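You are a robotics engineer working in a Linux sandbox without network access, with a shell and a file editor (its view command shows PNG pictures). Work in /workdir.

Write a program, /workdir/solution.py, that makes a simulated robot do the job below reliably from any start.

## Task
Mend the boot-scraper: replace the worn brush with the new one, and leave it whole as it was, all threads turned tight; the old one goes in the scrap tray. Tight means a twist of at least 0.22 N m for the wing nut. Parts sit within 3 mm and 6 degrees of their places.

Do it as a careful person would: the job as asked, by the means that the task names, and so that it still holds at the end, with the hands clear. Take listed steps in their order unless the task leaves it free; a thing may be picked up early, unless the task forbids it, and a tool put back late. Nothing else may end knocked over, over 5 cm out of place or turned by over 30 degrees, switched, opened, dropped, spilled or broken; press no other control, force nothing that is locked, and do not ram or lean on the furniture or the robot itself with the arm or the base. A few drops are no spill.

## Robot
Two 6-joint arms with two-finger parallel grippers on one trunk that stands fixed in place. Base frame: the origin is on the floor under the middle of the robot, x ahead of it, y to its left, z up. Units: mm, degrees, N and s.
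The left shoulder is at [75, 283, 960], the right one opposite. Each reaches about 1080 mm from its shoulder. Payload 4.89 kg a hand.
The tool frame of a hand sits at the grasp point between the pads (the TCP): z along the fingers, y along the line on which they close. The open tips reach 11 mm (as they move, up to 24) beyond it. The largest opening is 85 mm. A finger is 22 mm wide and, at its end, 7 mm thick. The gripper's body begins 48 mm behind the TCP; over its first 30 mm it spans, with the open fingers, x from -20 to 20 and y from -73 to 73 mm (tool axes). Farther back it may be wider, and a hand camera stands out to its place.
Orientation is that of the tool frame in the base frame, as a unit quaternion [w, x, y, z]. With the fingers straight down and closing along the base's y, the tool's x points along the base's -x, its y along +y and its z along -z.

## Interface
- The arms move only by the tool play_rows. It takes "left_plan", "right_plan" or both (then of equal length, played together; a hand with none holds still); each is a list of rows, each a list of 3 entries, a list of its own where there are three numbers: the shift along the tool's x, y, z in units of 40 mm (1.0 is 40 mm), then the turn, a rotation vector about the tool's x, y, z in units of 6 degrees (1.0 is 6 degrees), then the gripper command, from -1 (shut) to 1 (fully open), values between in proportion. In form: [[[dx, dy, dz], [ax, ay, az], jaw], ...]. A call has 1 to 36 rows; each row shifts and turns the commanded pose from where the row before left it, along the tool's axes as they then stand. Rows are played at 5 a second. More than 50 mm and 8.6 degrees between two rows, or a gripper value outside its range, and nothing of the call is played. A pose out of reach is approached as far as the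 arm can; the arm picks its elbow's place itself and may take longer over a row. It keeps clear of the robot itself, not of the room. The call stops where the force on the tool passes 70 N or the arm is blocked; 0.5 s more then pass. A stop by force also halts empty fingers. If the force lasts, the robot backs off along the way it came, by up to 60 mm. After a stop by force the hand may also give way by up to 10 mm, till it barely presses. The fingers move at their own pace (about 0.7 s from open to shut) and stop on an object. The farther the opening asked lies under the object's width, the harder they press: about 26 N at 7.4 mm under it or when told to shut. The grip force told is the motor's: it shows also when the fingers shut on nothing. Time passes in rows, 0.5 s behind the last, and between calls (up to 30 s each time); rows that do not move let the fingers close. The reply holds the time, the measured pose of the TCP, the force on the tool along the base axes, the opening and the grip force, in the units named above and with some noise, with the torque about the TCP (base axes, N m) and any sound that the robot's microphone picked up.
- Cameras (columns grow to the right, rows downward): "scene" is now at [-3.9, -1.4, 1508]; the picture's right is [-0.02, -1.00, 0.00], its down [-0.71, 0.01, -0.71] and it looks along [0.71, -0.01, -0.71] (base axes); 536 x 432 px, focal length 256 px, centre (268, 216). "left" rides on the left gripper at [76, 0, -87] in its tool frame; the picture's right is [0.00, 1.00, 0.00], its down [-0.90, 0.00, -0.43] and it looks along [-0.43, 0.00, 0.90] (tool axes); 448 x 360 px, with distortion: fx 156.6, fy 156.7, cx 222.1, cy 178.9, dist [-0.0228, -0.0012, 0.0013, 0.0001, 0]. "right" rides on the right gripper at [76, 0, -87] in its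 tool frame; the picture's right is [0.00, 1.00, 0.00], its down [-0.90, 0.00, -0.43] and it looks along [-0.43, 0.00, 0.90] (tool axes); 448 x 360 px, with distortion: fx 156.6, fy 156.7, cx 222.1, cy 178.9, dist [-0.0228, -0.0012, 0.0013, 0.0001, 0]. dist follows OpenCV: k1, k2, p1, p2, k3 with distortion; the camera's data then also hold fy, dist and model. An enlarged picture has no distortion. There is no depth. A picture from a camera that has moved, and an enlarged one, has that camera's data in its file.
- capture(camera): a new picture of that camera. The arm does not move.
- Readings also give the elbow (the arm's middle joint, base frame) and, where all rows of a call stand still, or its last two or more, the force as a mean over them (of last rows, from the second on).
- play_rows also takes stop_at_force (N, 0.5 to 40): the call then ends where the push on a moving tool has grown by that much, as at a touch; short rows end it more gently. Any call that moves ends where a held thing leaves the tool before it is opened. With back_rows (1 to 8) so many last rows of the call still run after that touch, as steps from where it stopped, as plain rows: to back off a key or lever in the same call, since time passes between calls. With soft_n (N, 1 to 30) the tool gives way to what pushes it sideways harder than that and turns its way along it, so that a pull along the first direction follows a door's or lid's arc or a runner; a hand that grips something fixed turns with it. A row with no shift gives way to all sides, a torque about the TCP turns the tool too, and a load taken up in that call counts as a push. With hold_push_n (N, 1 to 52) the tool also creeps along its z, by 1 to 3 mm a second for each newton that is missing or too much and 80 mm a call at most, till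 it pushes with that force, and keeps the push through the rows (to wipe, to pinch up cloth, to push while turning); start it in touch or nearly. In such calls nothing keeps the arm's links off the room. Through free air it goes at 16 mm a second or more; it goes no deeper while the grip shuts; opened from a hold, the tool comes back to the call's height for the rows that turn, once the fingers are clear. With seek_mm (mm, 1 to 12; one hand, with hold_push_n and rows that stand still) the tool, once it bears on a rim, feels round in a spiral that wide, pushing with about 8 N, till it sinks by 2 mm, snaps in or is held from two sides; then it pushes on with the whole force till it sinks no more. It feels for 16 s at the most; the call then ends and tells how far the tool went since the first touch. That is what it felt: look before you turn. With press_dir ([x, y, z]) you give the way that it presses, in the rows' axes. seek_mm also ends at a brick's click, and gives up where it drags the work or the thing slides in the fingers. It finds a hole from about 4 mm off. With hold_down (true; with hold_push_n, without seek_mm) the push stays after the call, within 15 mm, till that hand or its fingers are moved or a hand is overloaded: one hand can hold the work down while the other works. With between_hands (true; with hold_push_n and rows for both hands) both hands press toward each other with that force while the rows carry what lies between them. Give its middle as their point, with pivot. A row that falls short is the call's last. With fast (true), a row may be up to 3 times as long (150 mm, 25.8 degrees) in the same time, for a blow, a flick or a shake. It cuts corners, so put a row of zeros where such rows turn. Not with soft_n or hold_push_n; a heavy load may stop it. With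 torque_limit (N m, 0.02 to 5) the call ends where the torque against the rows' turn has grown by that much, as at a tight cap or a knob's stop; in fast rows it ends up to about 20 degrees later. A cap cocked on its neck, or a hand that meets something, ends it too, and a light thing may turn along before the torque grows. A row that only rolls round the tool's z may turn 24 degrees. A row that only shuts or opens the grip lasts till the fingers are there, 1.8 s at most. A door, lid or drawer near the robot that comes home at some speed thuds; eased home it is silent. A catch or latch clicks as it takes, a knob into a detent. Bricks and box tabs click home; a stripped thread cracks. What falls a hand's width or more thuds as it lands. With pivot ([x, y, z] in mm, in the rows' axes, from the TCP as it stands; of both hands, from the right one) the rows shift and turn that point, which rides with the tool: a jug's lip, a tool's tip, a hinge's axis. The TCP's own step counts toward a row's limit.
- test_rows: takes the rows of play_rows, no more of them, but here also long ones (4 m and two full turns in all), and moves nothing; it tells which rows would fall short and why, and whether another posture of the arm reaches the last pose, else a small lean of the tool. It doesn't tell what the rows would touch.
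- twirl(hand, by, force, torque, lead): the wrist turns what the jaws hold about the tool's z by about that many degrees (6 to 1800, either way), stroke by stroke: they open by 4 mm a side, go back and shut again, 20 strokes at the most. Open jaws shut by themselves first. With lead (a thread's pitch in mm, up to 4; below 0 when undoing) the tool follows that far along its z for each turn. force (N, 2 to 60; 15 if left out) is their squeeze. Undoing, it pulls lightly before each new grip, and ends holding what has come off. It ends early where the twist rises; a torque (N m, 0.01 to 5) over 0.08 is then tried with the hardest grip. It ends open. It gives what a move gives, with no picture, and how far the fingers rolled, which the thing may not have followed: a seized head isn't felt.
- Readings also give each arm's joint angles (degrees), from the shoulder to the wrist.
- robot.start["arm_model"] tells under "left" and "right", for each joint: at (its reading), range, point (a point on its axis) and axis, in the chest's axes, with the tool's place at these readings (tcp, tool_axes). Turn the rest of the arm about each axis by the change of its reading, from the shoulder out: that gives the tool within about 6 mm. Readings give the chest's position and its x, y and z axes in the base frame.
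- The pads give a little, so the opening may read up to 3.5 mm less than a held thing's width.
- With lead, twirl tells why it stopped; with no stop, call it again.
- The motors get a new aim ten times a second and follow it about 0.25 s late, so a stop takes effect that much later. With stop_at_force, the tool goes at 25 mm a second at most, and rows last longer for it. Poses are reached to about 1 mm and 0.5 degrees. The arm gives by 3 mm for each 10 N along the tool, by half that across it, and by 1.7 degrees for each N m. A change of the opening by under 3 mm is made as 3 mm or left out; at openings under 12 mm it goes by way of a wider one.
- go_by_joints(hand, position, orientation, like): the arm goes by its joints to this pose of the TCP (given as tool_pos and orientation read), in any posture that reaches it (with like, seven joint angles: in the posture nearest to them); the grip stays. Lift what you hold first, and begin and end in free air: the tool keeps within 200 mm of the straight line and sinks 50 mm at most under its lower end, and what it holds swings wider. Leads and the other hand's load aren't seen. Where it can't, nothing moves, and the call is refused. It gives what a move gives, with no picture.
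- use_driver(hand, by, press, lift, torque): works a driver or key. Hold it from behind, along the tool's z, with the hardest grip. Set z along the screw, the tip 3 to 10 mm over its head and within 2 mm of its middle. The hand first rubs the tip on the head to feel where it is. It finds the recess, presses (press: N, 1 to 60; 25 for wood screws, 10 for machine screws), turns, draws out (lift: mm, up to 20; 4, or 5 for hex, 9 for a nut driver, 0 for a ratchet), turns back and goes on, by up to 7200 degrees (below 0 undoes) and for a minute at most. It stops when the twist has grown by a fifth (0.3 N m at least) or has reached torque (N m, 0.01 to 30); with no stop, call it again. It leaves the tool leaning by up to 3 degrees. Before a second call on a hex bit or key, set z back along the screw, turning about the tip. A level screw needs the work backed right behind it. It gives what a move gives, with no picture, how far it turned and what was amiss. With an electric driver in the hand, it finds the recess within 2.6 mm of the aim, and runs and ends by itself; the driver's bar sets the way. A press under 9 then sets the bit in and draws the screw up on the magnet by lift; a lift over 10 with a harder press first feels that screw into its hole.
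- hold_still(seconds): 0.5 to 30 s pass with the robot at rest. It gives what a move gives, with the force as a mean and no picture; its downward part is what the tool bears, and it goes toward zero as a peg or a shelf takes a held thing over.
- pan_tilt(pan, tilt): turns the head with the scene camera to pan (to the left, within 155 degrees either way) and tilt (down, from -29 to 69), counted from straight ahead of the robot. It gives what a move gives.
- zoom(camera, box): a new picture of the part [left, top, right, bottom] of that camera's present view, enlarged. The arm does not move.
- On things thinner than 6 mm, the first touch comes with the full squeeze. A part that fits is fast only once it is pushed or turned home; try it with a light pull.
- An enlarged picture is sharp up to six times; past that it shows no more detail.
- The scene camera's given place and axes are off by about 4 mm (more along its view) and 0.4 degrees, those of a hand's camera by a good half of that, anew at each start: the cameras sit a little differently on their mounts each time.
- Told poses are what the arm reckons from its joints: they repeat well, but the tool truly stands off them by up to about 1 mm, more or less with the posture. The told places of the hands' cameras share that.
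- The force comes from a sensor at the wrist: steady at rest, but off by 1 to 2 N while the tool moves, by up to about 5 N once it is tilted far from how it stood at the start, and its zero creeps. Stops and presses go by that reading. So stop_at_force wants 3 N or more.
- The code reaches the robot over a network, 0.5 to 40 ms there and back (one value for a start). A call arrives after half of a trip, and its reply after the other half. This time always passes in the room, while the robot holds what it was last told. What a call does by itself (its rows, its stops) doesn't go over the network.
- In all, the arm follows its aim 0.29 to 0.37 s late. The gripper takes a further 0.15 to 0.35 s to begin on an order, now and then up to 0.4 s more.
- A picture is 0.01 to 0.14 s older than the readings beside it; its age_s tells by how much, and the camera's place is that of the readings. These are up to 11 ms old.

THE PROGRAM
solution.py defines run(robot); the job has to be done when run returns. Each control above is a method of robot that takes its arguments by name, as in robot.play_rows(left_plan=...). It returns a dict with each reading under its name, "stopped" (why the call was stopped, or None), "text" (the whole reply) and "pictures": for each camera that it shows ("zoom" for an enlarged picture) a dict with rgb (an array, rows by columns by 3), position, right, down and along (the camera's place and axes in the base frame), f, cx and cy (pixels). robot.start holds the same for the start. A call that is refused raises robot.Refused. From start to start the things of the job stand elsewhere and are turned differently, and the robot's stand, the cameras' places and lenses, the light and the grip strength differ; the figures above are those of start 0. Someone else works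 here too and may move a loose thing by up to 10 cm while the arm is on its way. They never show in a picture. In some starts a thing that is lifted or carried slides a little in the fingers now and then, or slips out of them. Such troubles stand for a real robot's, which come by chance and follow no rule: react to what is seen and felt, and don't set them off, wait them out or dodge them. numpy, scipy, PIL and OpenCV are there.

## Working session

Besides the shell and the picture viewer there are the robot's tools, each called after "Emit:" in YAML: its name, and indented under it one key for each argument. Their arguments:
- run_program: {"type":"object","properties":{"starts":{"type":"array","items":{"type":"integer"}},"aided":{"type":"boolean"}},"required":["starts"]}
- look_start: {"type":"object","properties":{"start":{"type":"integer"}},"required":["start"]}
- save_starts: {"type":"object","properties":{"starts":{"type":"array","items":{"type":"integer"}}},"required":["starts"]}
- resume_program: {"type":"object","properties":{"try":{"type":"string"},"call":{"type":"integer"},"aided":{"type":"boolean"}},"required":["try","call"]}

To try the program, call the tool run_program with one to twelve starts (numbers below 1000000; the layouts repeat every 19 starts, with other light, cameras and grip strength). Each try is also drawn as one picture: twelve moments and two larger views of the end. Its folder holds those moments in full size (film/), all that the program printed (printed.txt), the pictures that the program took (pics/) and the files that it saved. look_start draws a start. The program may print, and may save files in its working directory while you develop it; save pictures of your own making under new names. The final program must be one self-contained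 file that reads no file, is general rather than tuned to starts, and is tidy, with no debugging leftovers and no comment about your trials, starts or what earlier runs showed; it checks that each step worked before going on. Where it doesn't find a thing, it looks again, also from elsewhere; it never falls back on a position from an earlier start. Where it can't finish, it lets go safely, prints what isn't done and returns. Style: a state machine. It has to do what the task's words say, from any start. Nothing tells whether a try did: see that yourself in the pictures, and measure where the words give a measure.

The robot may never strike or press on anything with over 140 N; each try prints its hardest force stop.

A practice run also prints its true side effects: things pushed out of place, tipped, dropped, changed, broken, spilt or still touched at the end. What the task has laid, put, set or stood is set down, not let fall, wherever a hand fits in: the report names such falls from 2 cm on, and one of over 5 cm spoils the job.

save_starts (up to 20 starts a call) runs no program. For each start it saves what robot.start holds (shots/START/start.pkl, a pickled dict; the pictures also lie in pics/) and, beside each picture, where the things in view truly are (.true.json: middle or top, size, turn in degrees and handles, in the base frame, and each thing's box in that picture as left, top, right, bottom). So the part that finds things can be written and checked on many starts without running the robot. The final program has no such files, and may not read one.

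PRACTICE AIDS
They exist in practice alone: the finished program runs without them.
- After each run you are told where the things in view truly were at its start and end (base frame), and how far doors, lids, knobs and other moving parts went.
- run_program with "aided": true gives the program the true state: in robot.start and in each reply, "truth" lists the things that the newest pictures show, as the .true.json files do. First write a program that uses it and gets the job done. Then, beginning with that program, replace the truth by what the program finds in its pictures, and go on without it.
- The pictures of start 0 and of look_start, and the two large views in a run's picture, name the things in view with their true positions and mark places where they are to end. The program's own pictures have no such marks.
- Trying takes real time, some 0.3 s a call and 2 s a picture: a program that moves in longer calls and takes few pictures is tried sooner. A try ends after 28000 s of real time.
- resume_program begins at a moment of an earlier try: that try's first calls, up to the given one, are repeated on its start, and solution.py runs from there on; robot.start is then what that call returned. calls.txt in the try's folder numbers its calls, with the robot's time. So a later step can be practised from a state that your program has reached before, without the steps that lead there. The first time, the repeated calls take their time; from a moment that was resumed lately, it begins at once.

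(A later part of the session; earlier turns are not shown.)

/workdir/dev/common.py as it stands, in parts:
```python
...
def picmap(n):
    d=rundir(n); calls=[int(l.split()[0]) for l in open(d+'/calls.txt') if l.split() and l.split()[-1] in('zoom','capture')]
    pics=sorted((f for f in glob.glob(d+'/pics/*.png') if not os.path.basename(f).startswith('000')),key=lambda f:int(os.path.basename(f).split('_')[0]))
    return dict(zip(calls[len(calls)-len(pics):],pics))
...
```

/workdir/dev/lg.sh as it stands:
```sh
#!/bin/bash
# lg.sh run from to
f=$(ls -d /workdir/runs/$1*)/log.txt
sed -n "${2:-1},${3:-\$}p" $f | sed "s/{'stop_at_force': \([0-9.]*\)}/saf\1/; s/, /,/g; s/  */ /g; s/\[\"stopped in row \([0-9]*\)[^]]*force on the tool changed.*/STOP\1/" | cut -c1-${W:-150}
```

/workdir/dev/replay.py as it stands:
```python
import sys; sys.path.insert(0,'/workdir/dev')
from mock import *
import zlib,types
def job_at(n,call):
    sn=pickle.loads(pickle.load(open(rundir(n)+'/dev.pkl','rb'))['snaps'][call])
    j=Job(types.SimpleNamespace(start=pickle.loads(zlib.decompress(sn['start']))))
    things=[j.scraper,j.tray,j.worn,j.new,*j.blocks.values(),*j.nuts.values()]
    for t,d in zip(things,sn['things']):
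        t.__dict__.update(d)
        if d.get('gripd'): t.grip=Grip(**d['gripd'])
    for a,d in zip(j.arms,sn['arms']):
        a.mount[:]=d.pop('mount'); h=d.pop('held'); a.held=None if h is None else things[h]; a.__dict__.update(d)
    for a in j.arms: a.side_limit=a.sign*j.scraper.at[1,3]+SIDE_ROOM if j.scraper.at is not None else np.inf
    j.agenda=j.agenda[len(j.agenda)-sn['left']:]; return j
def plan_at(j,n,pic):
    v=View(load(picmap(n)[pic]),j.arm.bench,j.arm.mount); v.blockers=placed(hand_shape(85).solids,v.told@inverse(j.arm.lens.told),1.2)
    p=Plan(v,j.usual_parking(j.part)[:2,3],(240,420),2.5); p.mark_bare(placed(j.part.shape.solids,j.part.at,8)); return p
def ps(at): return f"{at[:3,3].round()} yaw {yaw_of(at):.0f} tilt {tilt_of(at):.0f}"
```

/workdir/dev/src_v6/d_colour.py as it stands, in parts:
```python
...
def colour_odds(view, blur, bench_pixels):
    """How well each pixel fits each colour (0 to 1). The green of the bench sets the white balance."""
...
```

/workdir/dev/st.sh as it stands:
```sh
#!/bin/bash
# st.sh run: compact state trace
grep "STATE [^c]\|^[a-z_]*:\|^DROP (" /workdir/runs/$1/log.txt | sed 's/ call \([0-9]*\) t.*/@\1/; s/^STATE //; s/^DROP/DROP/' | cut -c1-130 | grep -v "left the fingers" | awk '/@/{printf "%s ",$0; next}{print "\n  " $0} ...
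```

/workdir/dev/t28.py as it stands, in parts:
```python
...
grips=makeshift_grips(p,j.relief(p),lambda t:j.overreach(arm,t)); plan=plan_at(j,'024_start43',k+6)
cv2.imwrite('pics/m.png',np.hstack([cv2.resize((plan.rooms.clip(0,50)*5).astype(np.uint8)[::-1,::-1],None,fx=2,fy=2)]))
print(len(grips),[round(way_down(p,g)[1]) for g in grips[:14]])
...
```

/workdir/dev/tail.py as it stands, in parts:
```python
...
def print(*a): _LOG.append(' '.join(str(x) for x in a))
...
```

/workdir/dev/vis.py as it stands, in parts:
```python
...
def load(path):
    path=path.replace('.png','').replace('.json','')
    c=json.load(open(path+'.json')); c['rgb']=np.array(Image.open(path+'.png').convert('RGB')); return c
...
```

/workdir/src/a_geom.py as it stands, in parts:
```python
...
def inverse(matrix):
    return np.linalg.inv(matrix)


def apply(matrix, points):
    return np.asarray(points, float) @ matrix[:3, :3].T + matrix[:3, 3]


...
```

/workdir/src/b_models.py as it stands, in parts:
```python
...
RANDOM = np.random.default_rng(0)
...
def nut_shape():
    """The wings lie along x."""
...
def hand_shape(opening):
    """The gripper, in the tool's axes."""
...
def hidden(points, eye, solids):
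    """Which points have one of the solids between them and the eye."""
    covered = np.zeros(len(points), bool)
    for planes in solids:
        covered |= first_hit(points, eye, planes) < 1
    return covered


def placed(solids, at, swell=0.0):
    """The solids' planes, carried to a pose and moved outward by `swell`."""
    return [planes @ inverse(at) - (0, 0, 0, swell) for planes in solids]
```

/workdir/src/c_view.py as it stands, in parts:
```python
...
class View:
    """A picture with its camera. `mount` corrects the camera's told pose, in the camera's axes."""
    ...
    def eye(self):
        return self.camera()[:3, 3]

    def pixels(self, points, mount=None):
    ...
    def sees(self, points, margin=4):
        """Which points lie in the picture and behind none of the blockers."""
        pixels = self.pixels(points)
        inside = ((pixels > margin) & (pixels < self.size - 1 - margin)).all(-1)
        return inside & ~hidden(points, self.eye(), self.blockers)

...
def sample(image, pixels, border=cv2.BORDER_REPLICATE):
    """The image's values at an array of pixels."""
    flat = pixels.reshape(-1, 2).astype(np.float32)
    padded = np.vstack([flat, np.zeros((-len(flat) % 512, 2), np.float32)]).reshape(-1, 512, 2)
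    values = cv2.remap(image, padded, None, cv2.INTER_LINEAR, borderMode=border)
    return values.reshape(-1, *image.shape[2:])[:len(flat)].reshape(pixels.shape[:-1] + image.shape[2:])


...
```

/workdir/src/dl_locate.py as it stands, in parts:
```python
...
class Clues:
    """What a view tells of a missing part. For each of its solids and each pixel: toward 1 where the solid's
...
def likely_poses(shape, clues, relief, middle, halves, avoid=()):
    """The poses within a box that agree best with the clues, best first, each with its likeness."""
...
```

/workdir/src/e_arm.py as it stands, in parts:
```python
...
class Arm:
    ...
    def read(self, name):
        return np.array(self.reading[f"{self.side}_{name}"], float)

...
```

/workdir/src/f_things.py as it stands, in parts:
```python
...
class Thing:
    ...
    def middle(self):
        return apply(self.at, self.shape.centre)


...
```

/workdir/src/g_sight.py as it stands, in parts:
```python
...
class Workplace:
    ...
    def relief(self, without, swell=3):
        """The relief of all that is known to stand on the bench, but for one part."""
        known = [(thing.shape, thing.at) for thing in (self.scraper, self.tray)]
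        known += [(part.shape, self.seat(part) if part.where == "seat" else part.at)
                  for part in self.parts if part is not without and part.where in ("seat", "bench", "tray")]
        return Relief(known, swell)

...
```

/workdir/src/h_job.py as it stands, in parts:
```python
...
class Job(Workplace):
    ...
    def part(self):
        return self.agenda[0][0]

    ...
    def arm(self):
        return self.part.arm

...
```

```bash
cd /workdir; for s in 51 54 55 60; do dev/st.sh 026_start$s; done; n=$(grep -n "^STATE set_right" runs/026_start51/log.txt | tail -1 | cut -d: -f1); W=150 dev/lg.sh 026_start51 $n $((n+60)) | sed 's/ T\[[^]]*\]//; s/ mount.*//'
```

```text
survey@0 learn_camera@4 unscrew lay_down@88 
  DROP ('left wing nut', 'bench') at [734.78 291.62 112.95] yaw 0.0 tilt 0.1
S@94 TA@108 SR@116 S@124 give_up@156 

survey@0 learn_camera@4 unscrew lay_down@88 
  DROP ('left wing nut', 'bench') at [735.58  98.25  50.02] yaw -8.2 tilt 0.7
S@98 learn_camera@113 unscrew lay_down@193 
  DROP ('right wing nut', 'bench') at [ 784.94 -283.11  114.87] yaw 10.4 tilt 0.1
S@200 TA@214 SR@222 S@230 pick_up@246 lay_down@254 pick_up@270 lay_down@282 pick_up@299 lay_down@310 pick_up@323 lay_down@343 pick_up@356 put pick_up@396 put_on@407 
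  DROP ('right side brush', 'seat') at [ 665.32 -221.62   35.1 ] yaw 90.2 tilt 0.1
S@411 pick_up@429 put pick_up@463 put pick_up@498 put_on@510 
  DROP ('left wing nut', 'seat') at [786.29  25.17 114.95] yaw 179.7 tilt 1.3
S@519 TA@533 SR@541 S@549 

survey@0 learn_camera@4 unscrew lay_down@86 
  DROP ('left wing nut', 'bench') at [725.61 203.95  49.91] yaw 0.0 tilt 0.7
S@96 TA@110 S@120 TA@134 draw_out@134 S@140 TA@154 draw_out@154 S@160 TA@174 draw_out@174 S@180 TA@194 draw_out@194 S@200 TA@214 draw_out@214 S@220 learn_camera@235 unscrew lay_down@315 
  DROP ('right wing nut', 'bench') at [ 785.65 -187.62  115.06] yaw 4.7 tilt 0.4
S@322 pick_up@338 lay_down@346 pick_up@364 lay_down@376 pick_up@393 lay_down@404 pick_up@417 lay_down@437 pick_up@450 put pick_up@487 put pick_up@522 put_on@533 
  DROP ('left side brush', 'seat') at [784.28 191.7   56.34] yaw -89.8 tilt 0.5
S@540 TA@558 SR@566 S@574 pick_up@593 put TA@626 
  TA: the left wing nut is not where it was left
S@631 TA@644 
  TA: the fingers did not get the left wing nut
S@653 TA@667 draw_out@667 S@673 TA@687 
  TA: the fingers did not get the left wing nut
S@696 TA@710 SR@718 S@726 

survey@0 learn_camera@4 unscrew lay_down@86 
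  DROP ('left wing nut', 'bench') at [884.7  241.39 102.64] yaw -0.0 tilt 0.2
S@92 TA@106 
  TA: the fingers did not get the left wing nut
S@115 TA@129 SR@137 S@145 TA@159 SR@167 S@176 learn_camera@192 unscrew lay_down@272 
  DROP ('right wing nut', 'bench') at [ 885.34 -121.49  114.72] yaw 22.7 tilt 0.1
S@279 TA@293 SR@301 S@309 pick_up@325 lay_down@336 
  DROP ('right side brush', 'bench') at [ 858.24 -140.43   50.76] yaw 90.2 tilt 0.3
S@343 pick_up@365 lay_down@376 pick_up@389 lay_down@409 TA@422 draw_out@424 S@430 TA@449 SR@457 S@465 pick_up@484 put pick_up@522 put pick_up@557 put pick_up@591 put_on@603 
  DROP ('left wing nut', 'seat') at [824.24 248.29  50.47] yaw 134.3 tilt 1.3
S@609 pick_up@623 put_on@634 screw pick_up@709 
  pick_up: the right wing nut is not where it was left
S@717 TA@730 SR@738 S@746 pick_up@760 put_on@771 
  DROP ('right wing nut', 'seat') at [ 885.8  -102.2   114.57] yaw -0.0 tilt 1.1
S@780 TA@794 SR@802 S@810 TA@824 SR@832 S@840 pick_up@854 put_on@865 screw finish@933 

STATE set_right call 116 t192.9 left wing nut>bench cpu 9
 #117 t197.4 l n7 saf4.5 p[683.6,277.5,905.2] y-81.0 l1.5 F[-0.1,-0.2,-0.5] w40.0 
 #118 t202.7 l n11 saf4.67 p[587.4,219.0,904.7] y-160.0 l0.4 F[0.0,0.1,0.7] w40.0 
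 #119 t206.7 l n6 saf4.51 p[588.0,219.0,822.2] y-160.0 l0.4 F[0.1,-0.5,0.2] w40.0 
 #120 t208.0 l n3 saf6.0 p[588.2,218.9,807.7] y-160.0 l0.4 F[-0.3,-0.5,0.3] w40.0 
 #121 t210.2 l n8 saf6.0 p[587.2,218.8,771.0] y-160.0 l0.4 F[0.2,-0.3,-0.7] w40.0 
 #122 t212.7 l n23 saf3.0 p[587.2,219.0,763.5] y-160.0 l0.4 F[0.2,0.2,0.9] w40.0 STOP9
 #123 t214.0 l n1 p[587.2,219.0,763.5] y-160.0 l0.4 F[0.3,0.5,0.8] w52.0 
 #124 t215.2 l n3 p[587.3,218.9,798.4] y-160.0 l0.4 F[-0.8,0.2,0.1] w52.0 
STATE choose call 124 t215.2 left wing nut>bench cpu 9
STATE search call 124 t215.2 left wing nut>bench cpu 9
 #125 t216.8 l n1 p[587.3,218.9,798.5] y-160.0 l0.4 F[-0.6,-0.4,0.3] w84.8 
 #126 t218.2 l n4 p[587.5,218.4,900.7] y-160.0 l0.4 F[0.0,-0.4,-0.4] w84.8 
 #127 t223.4 l n22 p[546.0,329.0,970.7] y0.2 l0.2 F[-0.2,-0.4,-0.6] w84.8 
 #129 t225.5 l n7 p[546.4,109.3,970.2] y0.1 l0.1 F[1.1,-0.2,-0.2] w84.8 
 #131 t227.4 l n6 p[666.7,219.7,970.6] y0.1 l0.3 F[-0.9,-0.2,0.5] w84.8 
 #133 t232.2 l n12 p[516.8,610.2,970.7] y0.1 l0.3 F[0.3,-0.1,0.2] w84.8 
 #135 t234.4 l n7 p[516.0,389.9,971.1] y0.1 l0.1 F[0.3,-0.3,0.0] w84.8 
 #137 t236.3 l n6 p[636.3,499.9,970.7] y0.1 l0.2 F[-0.8,-0.3,-0.5] w84.8 
 #139 t241.2 l n13 p[515.8,50.1,971.4] y0.1 l0.1 F[0.4,0.8,1.0] w84.8 
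 #141 t243.3 l n7 p[515.5,-170.0,971.3] y0.1 l0.1 F[0.3,0.2,0.9] w84.8 
 #143 t245.3 l n6 p[636.6,-60.1,971.7] y-0.3 l0.1 F[0.1,-0.2,0.4] w84.8 
 #145 t248.2 l n6 p[723.0,-185.9,900.7] y-0.3 l0.0 F[-0.5,0.1,0.2] w84.8 
 #147 t249.8 l n4 p[665.7,-114.4,901.6] y0.1 l0.3 F[0.5,0.6,0.2] w84.8 
 #149 t251.5 l n5 p[765.5,-5.0,900.8] y0.1 l0.2 F[-0.5,-0.1,0.6] w84.8 
FIT pic146 nut q0.20 [ 728. -114.85 50.71] yaw 178.5 tilt 134.0
FIT pic146 nut q0.30 [ 725.23 -122.93 53.99] yaw -101.9 tilt 145.8
FIT pic146 nut q0.33 [ 722.07 -122.8 54.07] yaw 72.1 tilt 143.2
FIT pic146 nut q0.34 [ 718.03 -125.87 52.95] yaw 78.0 tilt 140.7
FIT pic146 nut q0.32 [ 737.33 -122.57 51.48] yaw -23.3 tilt 111.5
FIT pic146 nut q0.33 [ 710.22 -123.99 52.02] yaw -148.0 tilt 114.4
FIT pic146 nut q0.33 [ 737.17 -125.42 49.98] yaw 150.4 tilt 84.6
FIT pic146 nut q0.33 [ 718.97 -124.62 55.58] yaw 56.9 tilt 135.1
FIT pic146 nut q0.36 [ 738.28 -129.71 55.87] yaw -50.6 tilt 107.6
FIT pic146 nut q0.34 [ 735.89 -129.1 59.18] yaw -86.4 tilt 148.0
FIT pic146 nut q0.28 [ 726.78 -125.6 55.91] yaw 29.3 tilt 152.8
 #151 t256.7 l n13 p[487.1,329.7,970.8] y0.1 l0.2 F[0.7,-0.3,-0.3] w84.8 
 #153 t258.9 l n7 p[485.4,109.4,970.1] y0.1 l0.3 F[0.0,0.3,0.1] w84.8 
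 #155 t260.8 l n6 p[606.9,219.4,970.7] y0.1 l0.3 F[-0.3,-0.5,-0.7] w84.8 
The left wing nut is not to be found.
STATE give_up call 156 t260.8 left wing nut>bench cpu 17
 #157 t264.9 l n10 p[481.7,520.2,1082.0] y0.1 l0.3 F[0.2,-0.7,-0.1] w84.8 
Not done: left wing nut to the bench; right wing nut to the bench; right side brush to the bench; left side brush to the bench; worn brush to the tray
```

```bash
cd /workdir && cat > dev/t29.py <<'E'
import sys; sys.path.insert(0,'/workdir/dev')
from replay import *
n,call=sys.argv[1],int(sys.argv[2]); j=job_at(n,call); p=j.part; arm=p.arm; pm=picmap(n)
def view(k):
    v=View(load(pm[k]),arm.bench,arm.mount); v.blockers=placed(hand_shape(85).solids,v.told@inverse(arm.lens.told),1.2); return v
ks=[k for k in sorted(pm) if k>call][:3]; views=[view(k) for k in ks]; rel=j.relief(p,1); clues=[Clues(v,p.shape,rel) for v in views]
mid=np.array([*p.middle()[:2],60]); print(ks,mid)
for _ in range(3): print([(ps(a),round(q,2)) for a,q in likely_poses(p.shape,clues,rel,mid,np.array([230,230,60]))[:2]])
rows=[np.hstack([v.rgb[...,::-1] for v in views]),np.hstack([cv2.resize(((c.layers[0]+1)*127).astype(np.float32),tuple(v.size),interpolation=0)[...,None].repeat(3,2) for c,v in zip(clues,views)])]
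cv2.imwrite('pics/m.png',np.vstack(rows))
for v in views:
    px=v.pixels(p.middle()).astype(int); odds=colour_odds(v,0.5,np.array([[200,200]])); 
    print(px, v.rgb[px[1]-2:px[1]+3,px[0]-2:px[0]+3].mean((0,1)).round())
E
OMP_NUM_THREADS=1 python3 dev/t29.py 026_start51 124
```

```text
[128, 130, 132] [590.21 219.72  60.  ]
[('[792.  -7.  25.] yaw -81 tilt 81', np.float64(-0.1)), ('[790. -16.  19.] yaw -68 tilt 69', np.float64(-0.1))]
[('[802. -15.  19.] yaw 93 tilt 87', np.float64(-0.1)), ('[784.  -6.  21.] yaw -64 tilt 66', np.float64(-0.1))]
[('[778. -25.  28.] yaw -1 tilt 99', np.float64(-0.1)), ('[791.  -3.  21.] yaw -70 tilt 72', np.float64(-0.1))]
[225 213] [179. 172. 118.]
[219 214] [136. 123.  64.]
[221 114] [173. 154.  80.][ WARN:0@3.797] global loadsave.cpp:1063 imwrite_ Unsupported depth image for selected encoder is fallbacked to CV_8U.
```

View /workdir/pics/m.png

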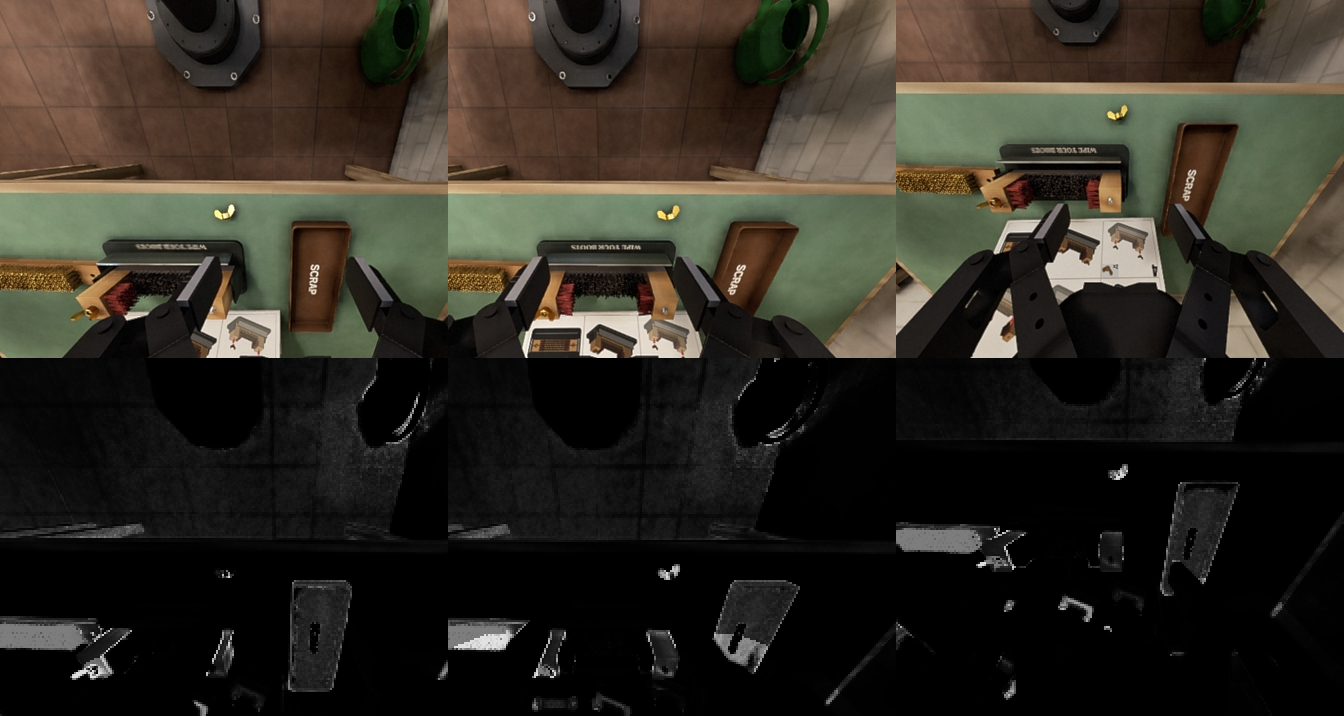

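```bash
cd /workdir && cat dev/common.py | head -40; ls runs/026_start51/pics | tail -4; python3 - <<'E'
import json; d=json.load(open('/workdir/runs/026_start51/pics/'+sorted(__import__('os').listdir('/workdir/runs/026_start51/pics'))[-2])); print(d if not isinstance(d,dict) else {k:str(v)[:100] for k,v in d.items()})
E
for s in 54 55; do n=$(grep -n "^STATE search" runs/026_start$s/log.txt | tail -1 | cut -d: -f1); W=130 dev/lg.sh 026_start$s $n | grep "^FIT" | awk '{print $2,$4,$5,$6,$7,$8}' | awk '!s[$1]++' | head; done
```

```text
import sys,glob,json,time,pickle; sys.path.insert(0,'/workdir/dev')
from vis import load
from PIL import Image
exec(''.join(open(f).read() for f in sorted(glob.glob('/workdir/src/*.py'))))
np.set_printoptions(precision=2,suppress=True,linewidth=200)
def overlay(view,items,k=2,text=None):
    im=cv2.resize(view.rgb.astype(np.uint8),None,fx=k,fy=k,interpolation=cv2.INTER_CUBIC)
    for shape,at in items:
        pts,_=visible_edges(shape,at,view)
        for p in view.pixels(apply(at,pts)): cv2.circle(im,(int(((p[0]+.5)*k-.5)*16),int(((p[1]+.5)*k-.5)*16)),int(10*max(k,1.4)),(0,255,255),-1,cv2.LINE_AA,4)
    if text: cv2.putText(im,text,(3,14),0,.45,(255,255,0),1,cv2.LINE_AA)
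    return im
def sheet(ims,cols,out='/workdir/pics/m.png'):
    h=max(i.shape[0] for i in ims); w=max(i.shape[1] for i in ims)
    W=np.zeros((h*((len(ims)+cols-1)//cols),w*cols,3),np.uint8)
    for k,i in enumerate(ims): W[(k//cols)*h:(k//cols)*h+i.shape[0],(k%cols)*w:(k%cols)*w+i.shape[1]]=i
    Image.fromarray(W).save(out)
import os
def rundir(n): return glob.glob(f'/workdir/runs/{n}*')[0]
def picmap(n):
    d=rundir(n); calls=[int(l.split()[0]) for l in open(d+'/calls.txt') if l.split() and l.split()[-1] in('zoom','capture')]
    pics=sorted((f for f in glob.glob(d+'/pics/*.png') if not os.path.basename(f).startswith('000')),key=lambda f:int(os.path.basename(f).split('_')[0]))
    return dict(zip(calls[len(calls)-len(pics):],pics))
def fits(n): return pickle.load(open(rundir(n)+'/dev.pkl','rb'))['fits']
def view_of(n,f):
    v=View(load(picmap(n)[f['pic']]),740,f['mount'].copy(),f['blockers']); v.told=f['told'].copy(); return v
SHAPES=lambda: dict(nut=nut_shape(),block=block_shape(),dark=brush_shape('grey','dark'),gold=brush_shape('wood','gold'),worn=brush_shape('grey','dark'),straw=brush_shape('wood','gold'),scraper=scraper_shape(),tray=tray_shape(),stud=stud_shape())
186_zoom.json
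186_zoom.png
188_zoom.json
188_zoom.png
{'position': '[531.5, 219.4, 1058.2]', 'right': '[-0.0005, 1.0, 0.0024]', 'down': '[0.902, -0.0005, 0.4317]', 'along': '[0.4317, 0.0024, -0.902]', 'f': '136.6', 'cx': '221.7', 'cy': '179.9', 'age_s': '0.032'}
pic559 q0.08 [749.49 -10.23 39.35] yaw
pic736 q0.07 [748.85 -80.96 29.84] yaw
```

```bash
cd /workdir && cat > dev/t30.py <<'E'
"""collect nut searches with a known answer"""
import sys,re; sys.path.insert(0,'/workdir/dev')
from replay import *
cases=[]
for d in sorted(glob.glob('runs/02[1-9]_start*')):
    n=os.path.basename(d)
    if not os.path.exists(d+'/dev.pkl'): continue
    st=[(m[0],int(m[1]),m[2]) for m in re.findall(r'STATE (\w+) call (\d+) t\S+ (.*?) cpu',open(d+'/log.txt').read())]
    for i,(s,c,w) in enumerate(st):
        if s=='search':
            if i+1<len(st) and st[i+1][0]=='choose':
                try: j=job_at(n,st[i+1][1]); name=w.split('>')[0]; p=[q for q in j.parts if q.name==name][0]; cases.append((n,c,st[i+1][1],name,p.at))
                except Exception as e: print(n,c,repr(e))
            else:
                j=job_at(n,c); cases.append((n,c,None,j.part.name,j.part.at))
pickle.dump(cases,open('dev/searches.pkl','wb')); print(len(cases),sum('nut' in c[3] for c in cases))
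E
OMP_NUM_THREADS=1 python3 dev/t30.py; cat > dev/t31.py <<'E'
import sys,re; sys.path.insert(0,'/workdir/dev')
from replay import *
cases=[c for c in pickle.load(open('dev/searches.pkl','rb')) if 'nut' in c[3]]
S=nut_shape(); allt=[]; ims=[]
for n,c,e,name,at in cases:
    j=job_at(n,c); arm=j.arm; pm=picmap(n); ks=[k for k in sorted(pm) if k>c and (e is None or k<=e)]
    ks=ks[:3] if e is None else ks[-6:]
    for k in ks:
        v=View(load(pm[k]),arm.bench,arm.mount); v.blockers=placed(hand_shape(85).solids,v.told@inverse(arm.lens.told),1.2)
        pts=apply(at,S.surface[:,:3]); nr=S.surface[:,3:6]@at[:3,:3].T; s=v.eye()-pts; s/=np.linalg.norm(s,axis=1)[:,None]
        ok=((nr*s).sum(1)>0.5)&v.sees(pts)&~hidden(S.surface[:,:3],apply(inverse(at),v.eye()),S.solids)
        for o,a in j.relief(j.part).known: ok&=~hidden(pts,v.eye(),placed(o.solids,a))
        if ok.sum()<20: continue
        sc=v.focal[0]/v.eye()[2]
        logs=np.log(cv2.GaussianBlur(v.rgb,(0,0),max(.6,.72*sc))+6); tones=np.stack([logs[...,0]-logs[...,1],logs[...,2]-logs[...,1],logs[...,1]],-1)
        f=tones.reshape(-1,3); g=f[(f[:,0]<-.03)&(f[:,1]<-.03)&(f[:,2]>3.7)]
        tones-=np.median(g,0) if len(g)>80 else (-.2,-.2,4.7)
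        t=sample(tones,v.pixels(pts[ok])); allt.append((n,k,sc,t[RANDOM.integers(len(t),size=40)]))
pickle.dump(allt,open('dev/nuttones.pkl','wb'))
T=np.vstack([a[3] for a in allt]); print(len(allt))
for lo in np.arange(-2,1.2,.25):
    t=T[(T[:,2]>=lo)&(T[:,2]<lo+.25)]
    if len(t)>10: print('%.2f n%5d'%(lo,len(t)),'RG',np.percentile(t[:,0],[10,50,90]),'BG',np.percentile(t[:,1],[10,50,90]))
E
OMP_NUM_THREADS=1 python3 dev/t31.py
```

```text
255 113
668
-2.00 n  329 RG [0.25 0.61 0.95] BG [-0.67 -0.48 -0.22]
-1.75 n  550 RG [0.27 0.6  0.84] BG [-0.83 -0.58 -0.34]
-1.50 n  925 RG [0.26 0.55 0.76] BG [-0.95 -0.72 -0.43]
-1.25 n 1501 RG [0.27 0.5  0.67] BG [-1.03 -0.79 -0.49]
-1.00 n 2665 RG [0.29 0.47 0.59] BG [-1.07 -0.72 -0.44]
-0.75 n 4058 RG [0.29 0.45 0.57] BG [-1.07 -0.63 -0.35]
-0.50 n 5667 RG [0.28 0.44 0.56] BG [-1.01 -0.62 -0.28]
-0.25 n 5165 RG [0.28 0.45 0.55] BG [-0.95 -0.71 -0.26]
0.00 n 3177 RG [0.26 0.42 0.51] BG [-0.83 -0.64 -0.24]
0.25 n 1427 RG [0.2  0.32 0.45] BG [-0.7  -0.47 -0.16]
0.50 n  708 RG [0.15 0.25 0.35] BG [-0.6  -0.32 -0.05]
0.75 n  167 RG [0.14 0.2  0.3 ] BG [-0.47 -0.14  0.08]
```

```bash
cd /workdir && ls && ls src dev && wc -l src/*.py && cat src/d_colour.py
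```

```text
dev
pics
runs
shots
solution.py
src
start0
dev:
build.py
cases.py
common.py
drop.py
ed.py
eps.pkl
exp1.py
final_024.py
lg.sh
lib0.py
mock.py
mont.py
nuttones.pkl
replay.py
searches.pkl
showfit.py
src_v1
src_v2
src_v3
src_v4
src_v5
src_v6
st.sh
t1.py
t10.py
t11.py
t12.py
t13.py
t14.py
t15.py
t16.py
t17.py
t18.py
t19.py
t2.py
t20.py
t21.py
t22.py
t23.py
t24.py
t25.py
t26.py
t27.py
t28.py
t29.py
t3.py
t30.py
t31.py
t4.py
t5.py
t6.py
t7.py
t8.py
t9.py
tail.py
true018.pkl
vis.py
x1.py
x2.py
x3.py
x4.py
x4all.py

src:
a_geom.py
b_models.py
c_view.py
d_colour.py
dl_locate.py
e_arm.py
f_things.py
fr_grips.py
g_sight.py
h_job.py
   121 src/a_geom.py
   222 src/b_models.py
   214 src/c_view.py
    85 src/d_colour.py
   113 src/dl_locate.py
   261 src/e_arm.py
    79 src/f_things.py
    98 src/fr_grips.py
   294 src/g_sight.py
   621 src/h_job.py
  2108 total
# ---------------------------------------------------------------- finding by colours

# Log red over green, log blue over green and log brightness, each against the bench: middles, spreads.
COLOURS = {
    "bench": ((0.0, 0.0, -0.1), (0.09, 0.11, 0.45)),
    "wood": ((0.47, -0.24, 0.05), (0.12, 0.12, 0.38)),
    "gold": ((0.48, -0.66, -0.5), (0.15, 0.24, 0.6)),
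    "brown": ((0.66, -0.3, -0.85), (0.14, 0.16, 0.35)),
    "red": ((1.05, 0.1, -1.0), (0.25, 0.2, 0.6)),
    "grey": ((0.33, 0.12, -0.5), (0.08, 0.1, 0.4)),
    "dark": ((0.22, 0.1, -1.35), (0.15, 0.15, 0.6)),
    "white": ((0.2, 0.14, 0.5), (0.13, 0.13, 0.4)),
}
UNSEEN = 0.25


def colour_odds(view, blur, bench_pixels):
    """How well each pixel fits each colour (0 to 1). The green of the bench sets the white balance."""
    logs = np.log(cv2.GaussianBlur(view.rgb, (0, 0), max(0.6, blur)) + 6)
    tones = np.stack([logs[..., 0] - logs[..., 1], logs[..., 2] - logs[..., 1], logs[..., 1]], -1)
    found = sample(tones, bench_pixels)
    green = found[(found[:, 0] < -0.03) & (found[:, 1] < -0.03) & (found[:, 2] > 3.7)]
    tones -= np.median(green, axis=0) if len(green) > 20 else (-0.2, -0.2, 4.7)
    return {name: np.exp(-0.5 * (((tones - mean) / spread) ** 2).sum(-1)).astype(np.float32)
            for name, (mean, spread) in COLOURS.items()}


class Plan:
    """A view laid out as a map of the bench round a place, with each cell's likely colour."""

    def __init__(self, view, middle, halves, cell):
        self.view, self.cell = view, cell
        lines = [centre + np.arange(-half, half + 1e-6, cell) for centre, half in zip(middle, halves)]
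        self.grid = np.stack(np.meshgrid(*lines, [0.0], indexing="ij"), -1)[:, :, 0]
        self.layers, self.bare, self.rooms = {}, None, None
        odds = colour_odds(view, 0.3 * cell * view.scale((*middle, 0)), view.pixels(self.grid[self.seen(0.0)]))
        self.shares = {colour: value / (sum(odds.values()) + 0.004) for colour, value in odds.items()}

    def seen(self, height):
        return self.view.sees((self.grid + (0, 0, height)).reshape(-1, 3), 1).reshape(self.grid.shape[:2])

    def layer(self, colour, height):
        """How likely each cell is to show the colour, at a height."""
        if (colour, height) not in self.layers:
            values = sample(self.shares[colour], self.view.pixels(self.grid + (0, 0, height)))
            self.layers[colour, height] = np.where(self.seen(height), values, UNSEEN).astype(np.float32)
        return self.layers[colour, height]

    def find(self, shape, yaws):
        """The upright pose at which the shape's patches show their colours best, and how well (0 to 1)."""
        eye = self.view.eye() - self.grid.mean((0, 1))
        reach = int(max(np.linalg.norm(points[:, :2], axis=1).max() for _, points in shape.patches) / self.cell) + 1
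        best = (None, 0.0)
        for yaw in yaws:
            turn, logs = upright((0, 0, 0), yaw), []
            for colour, points in shape.patches:
                shown = points[~hidden(points + (0, 0, 0.2), apply(turn.T, eye), shape.solids)]
                shown = points if colour != "bench" and len(shown) < 4 else shown
                if len(shown):
                    kernel = np.zeros((2 * reach + 1, 2 * reach + 1), np.float32)
                    cells = np.rint(apply(turn, shown)[:, :2] / self.cell).astype(int) + reach
                    np.add.at(kernel, tuple(cells.T), 1 / len(shown))
                    mean = cv2.filter2D(self.layer(colour, points[0, 2]), -1, kernel, borderType=cv2.BORDER_CONSTANT)
                    logs.append(np.log(mean.clip(0.02)))
            scores = np.exp(np.mean(logs, axis=0))
            peak = np.unravel_index(scores.argmax(), scores.shape)
            if scores[peak] > best[1]:
                best = (upright(self.grid[peak], yaw), float(scores[peak]))
        return best

    def mark_bare(self, vacated, before=None):
        """Works out the room on the bench. What lies behind the `vacated` solids counts as bare,
        and so does what was bare in the map `before`."""
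        self.bare = ndimage.median_filter(self.layer("bench", 0.0), 3) > 0.4
        self.bare |= hidden(self.grid.reshape(-1, 3), self.view.eye(), vacated).reshape(self.bare.shape)
        if before:
            self.bare |= before.bare
        self.rooms = ndimage.distance_transform_edt(np.pad(self.bare, 1))[1:-1, 1:-1] * self.cell

    def room(self, points):
        """How far the points are from the nearest thing that is not bare bench."""
        cells = np.rint((points[..., :2] - self.grid[0, 0, :2]) / self.cell).astype(int)
        return self.rooms[tuple(np.moveaxis(cells.clip(0, np.subtract(self.rooms.shape, 1)), -1, 0))]
```

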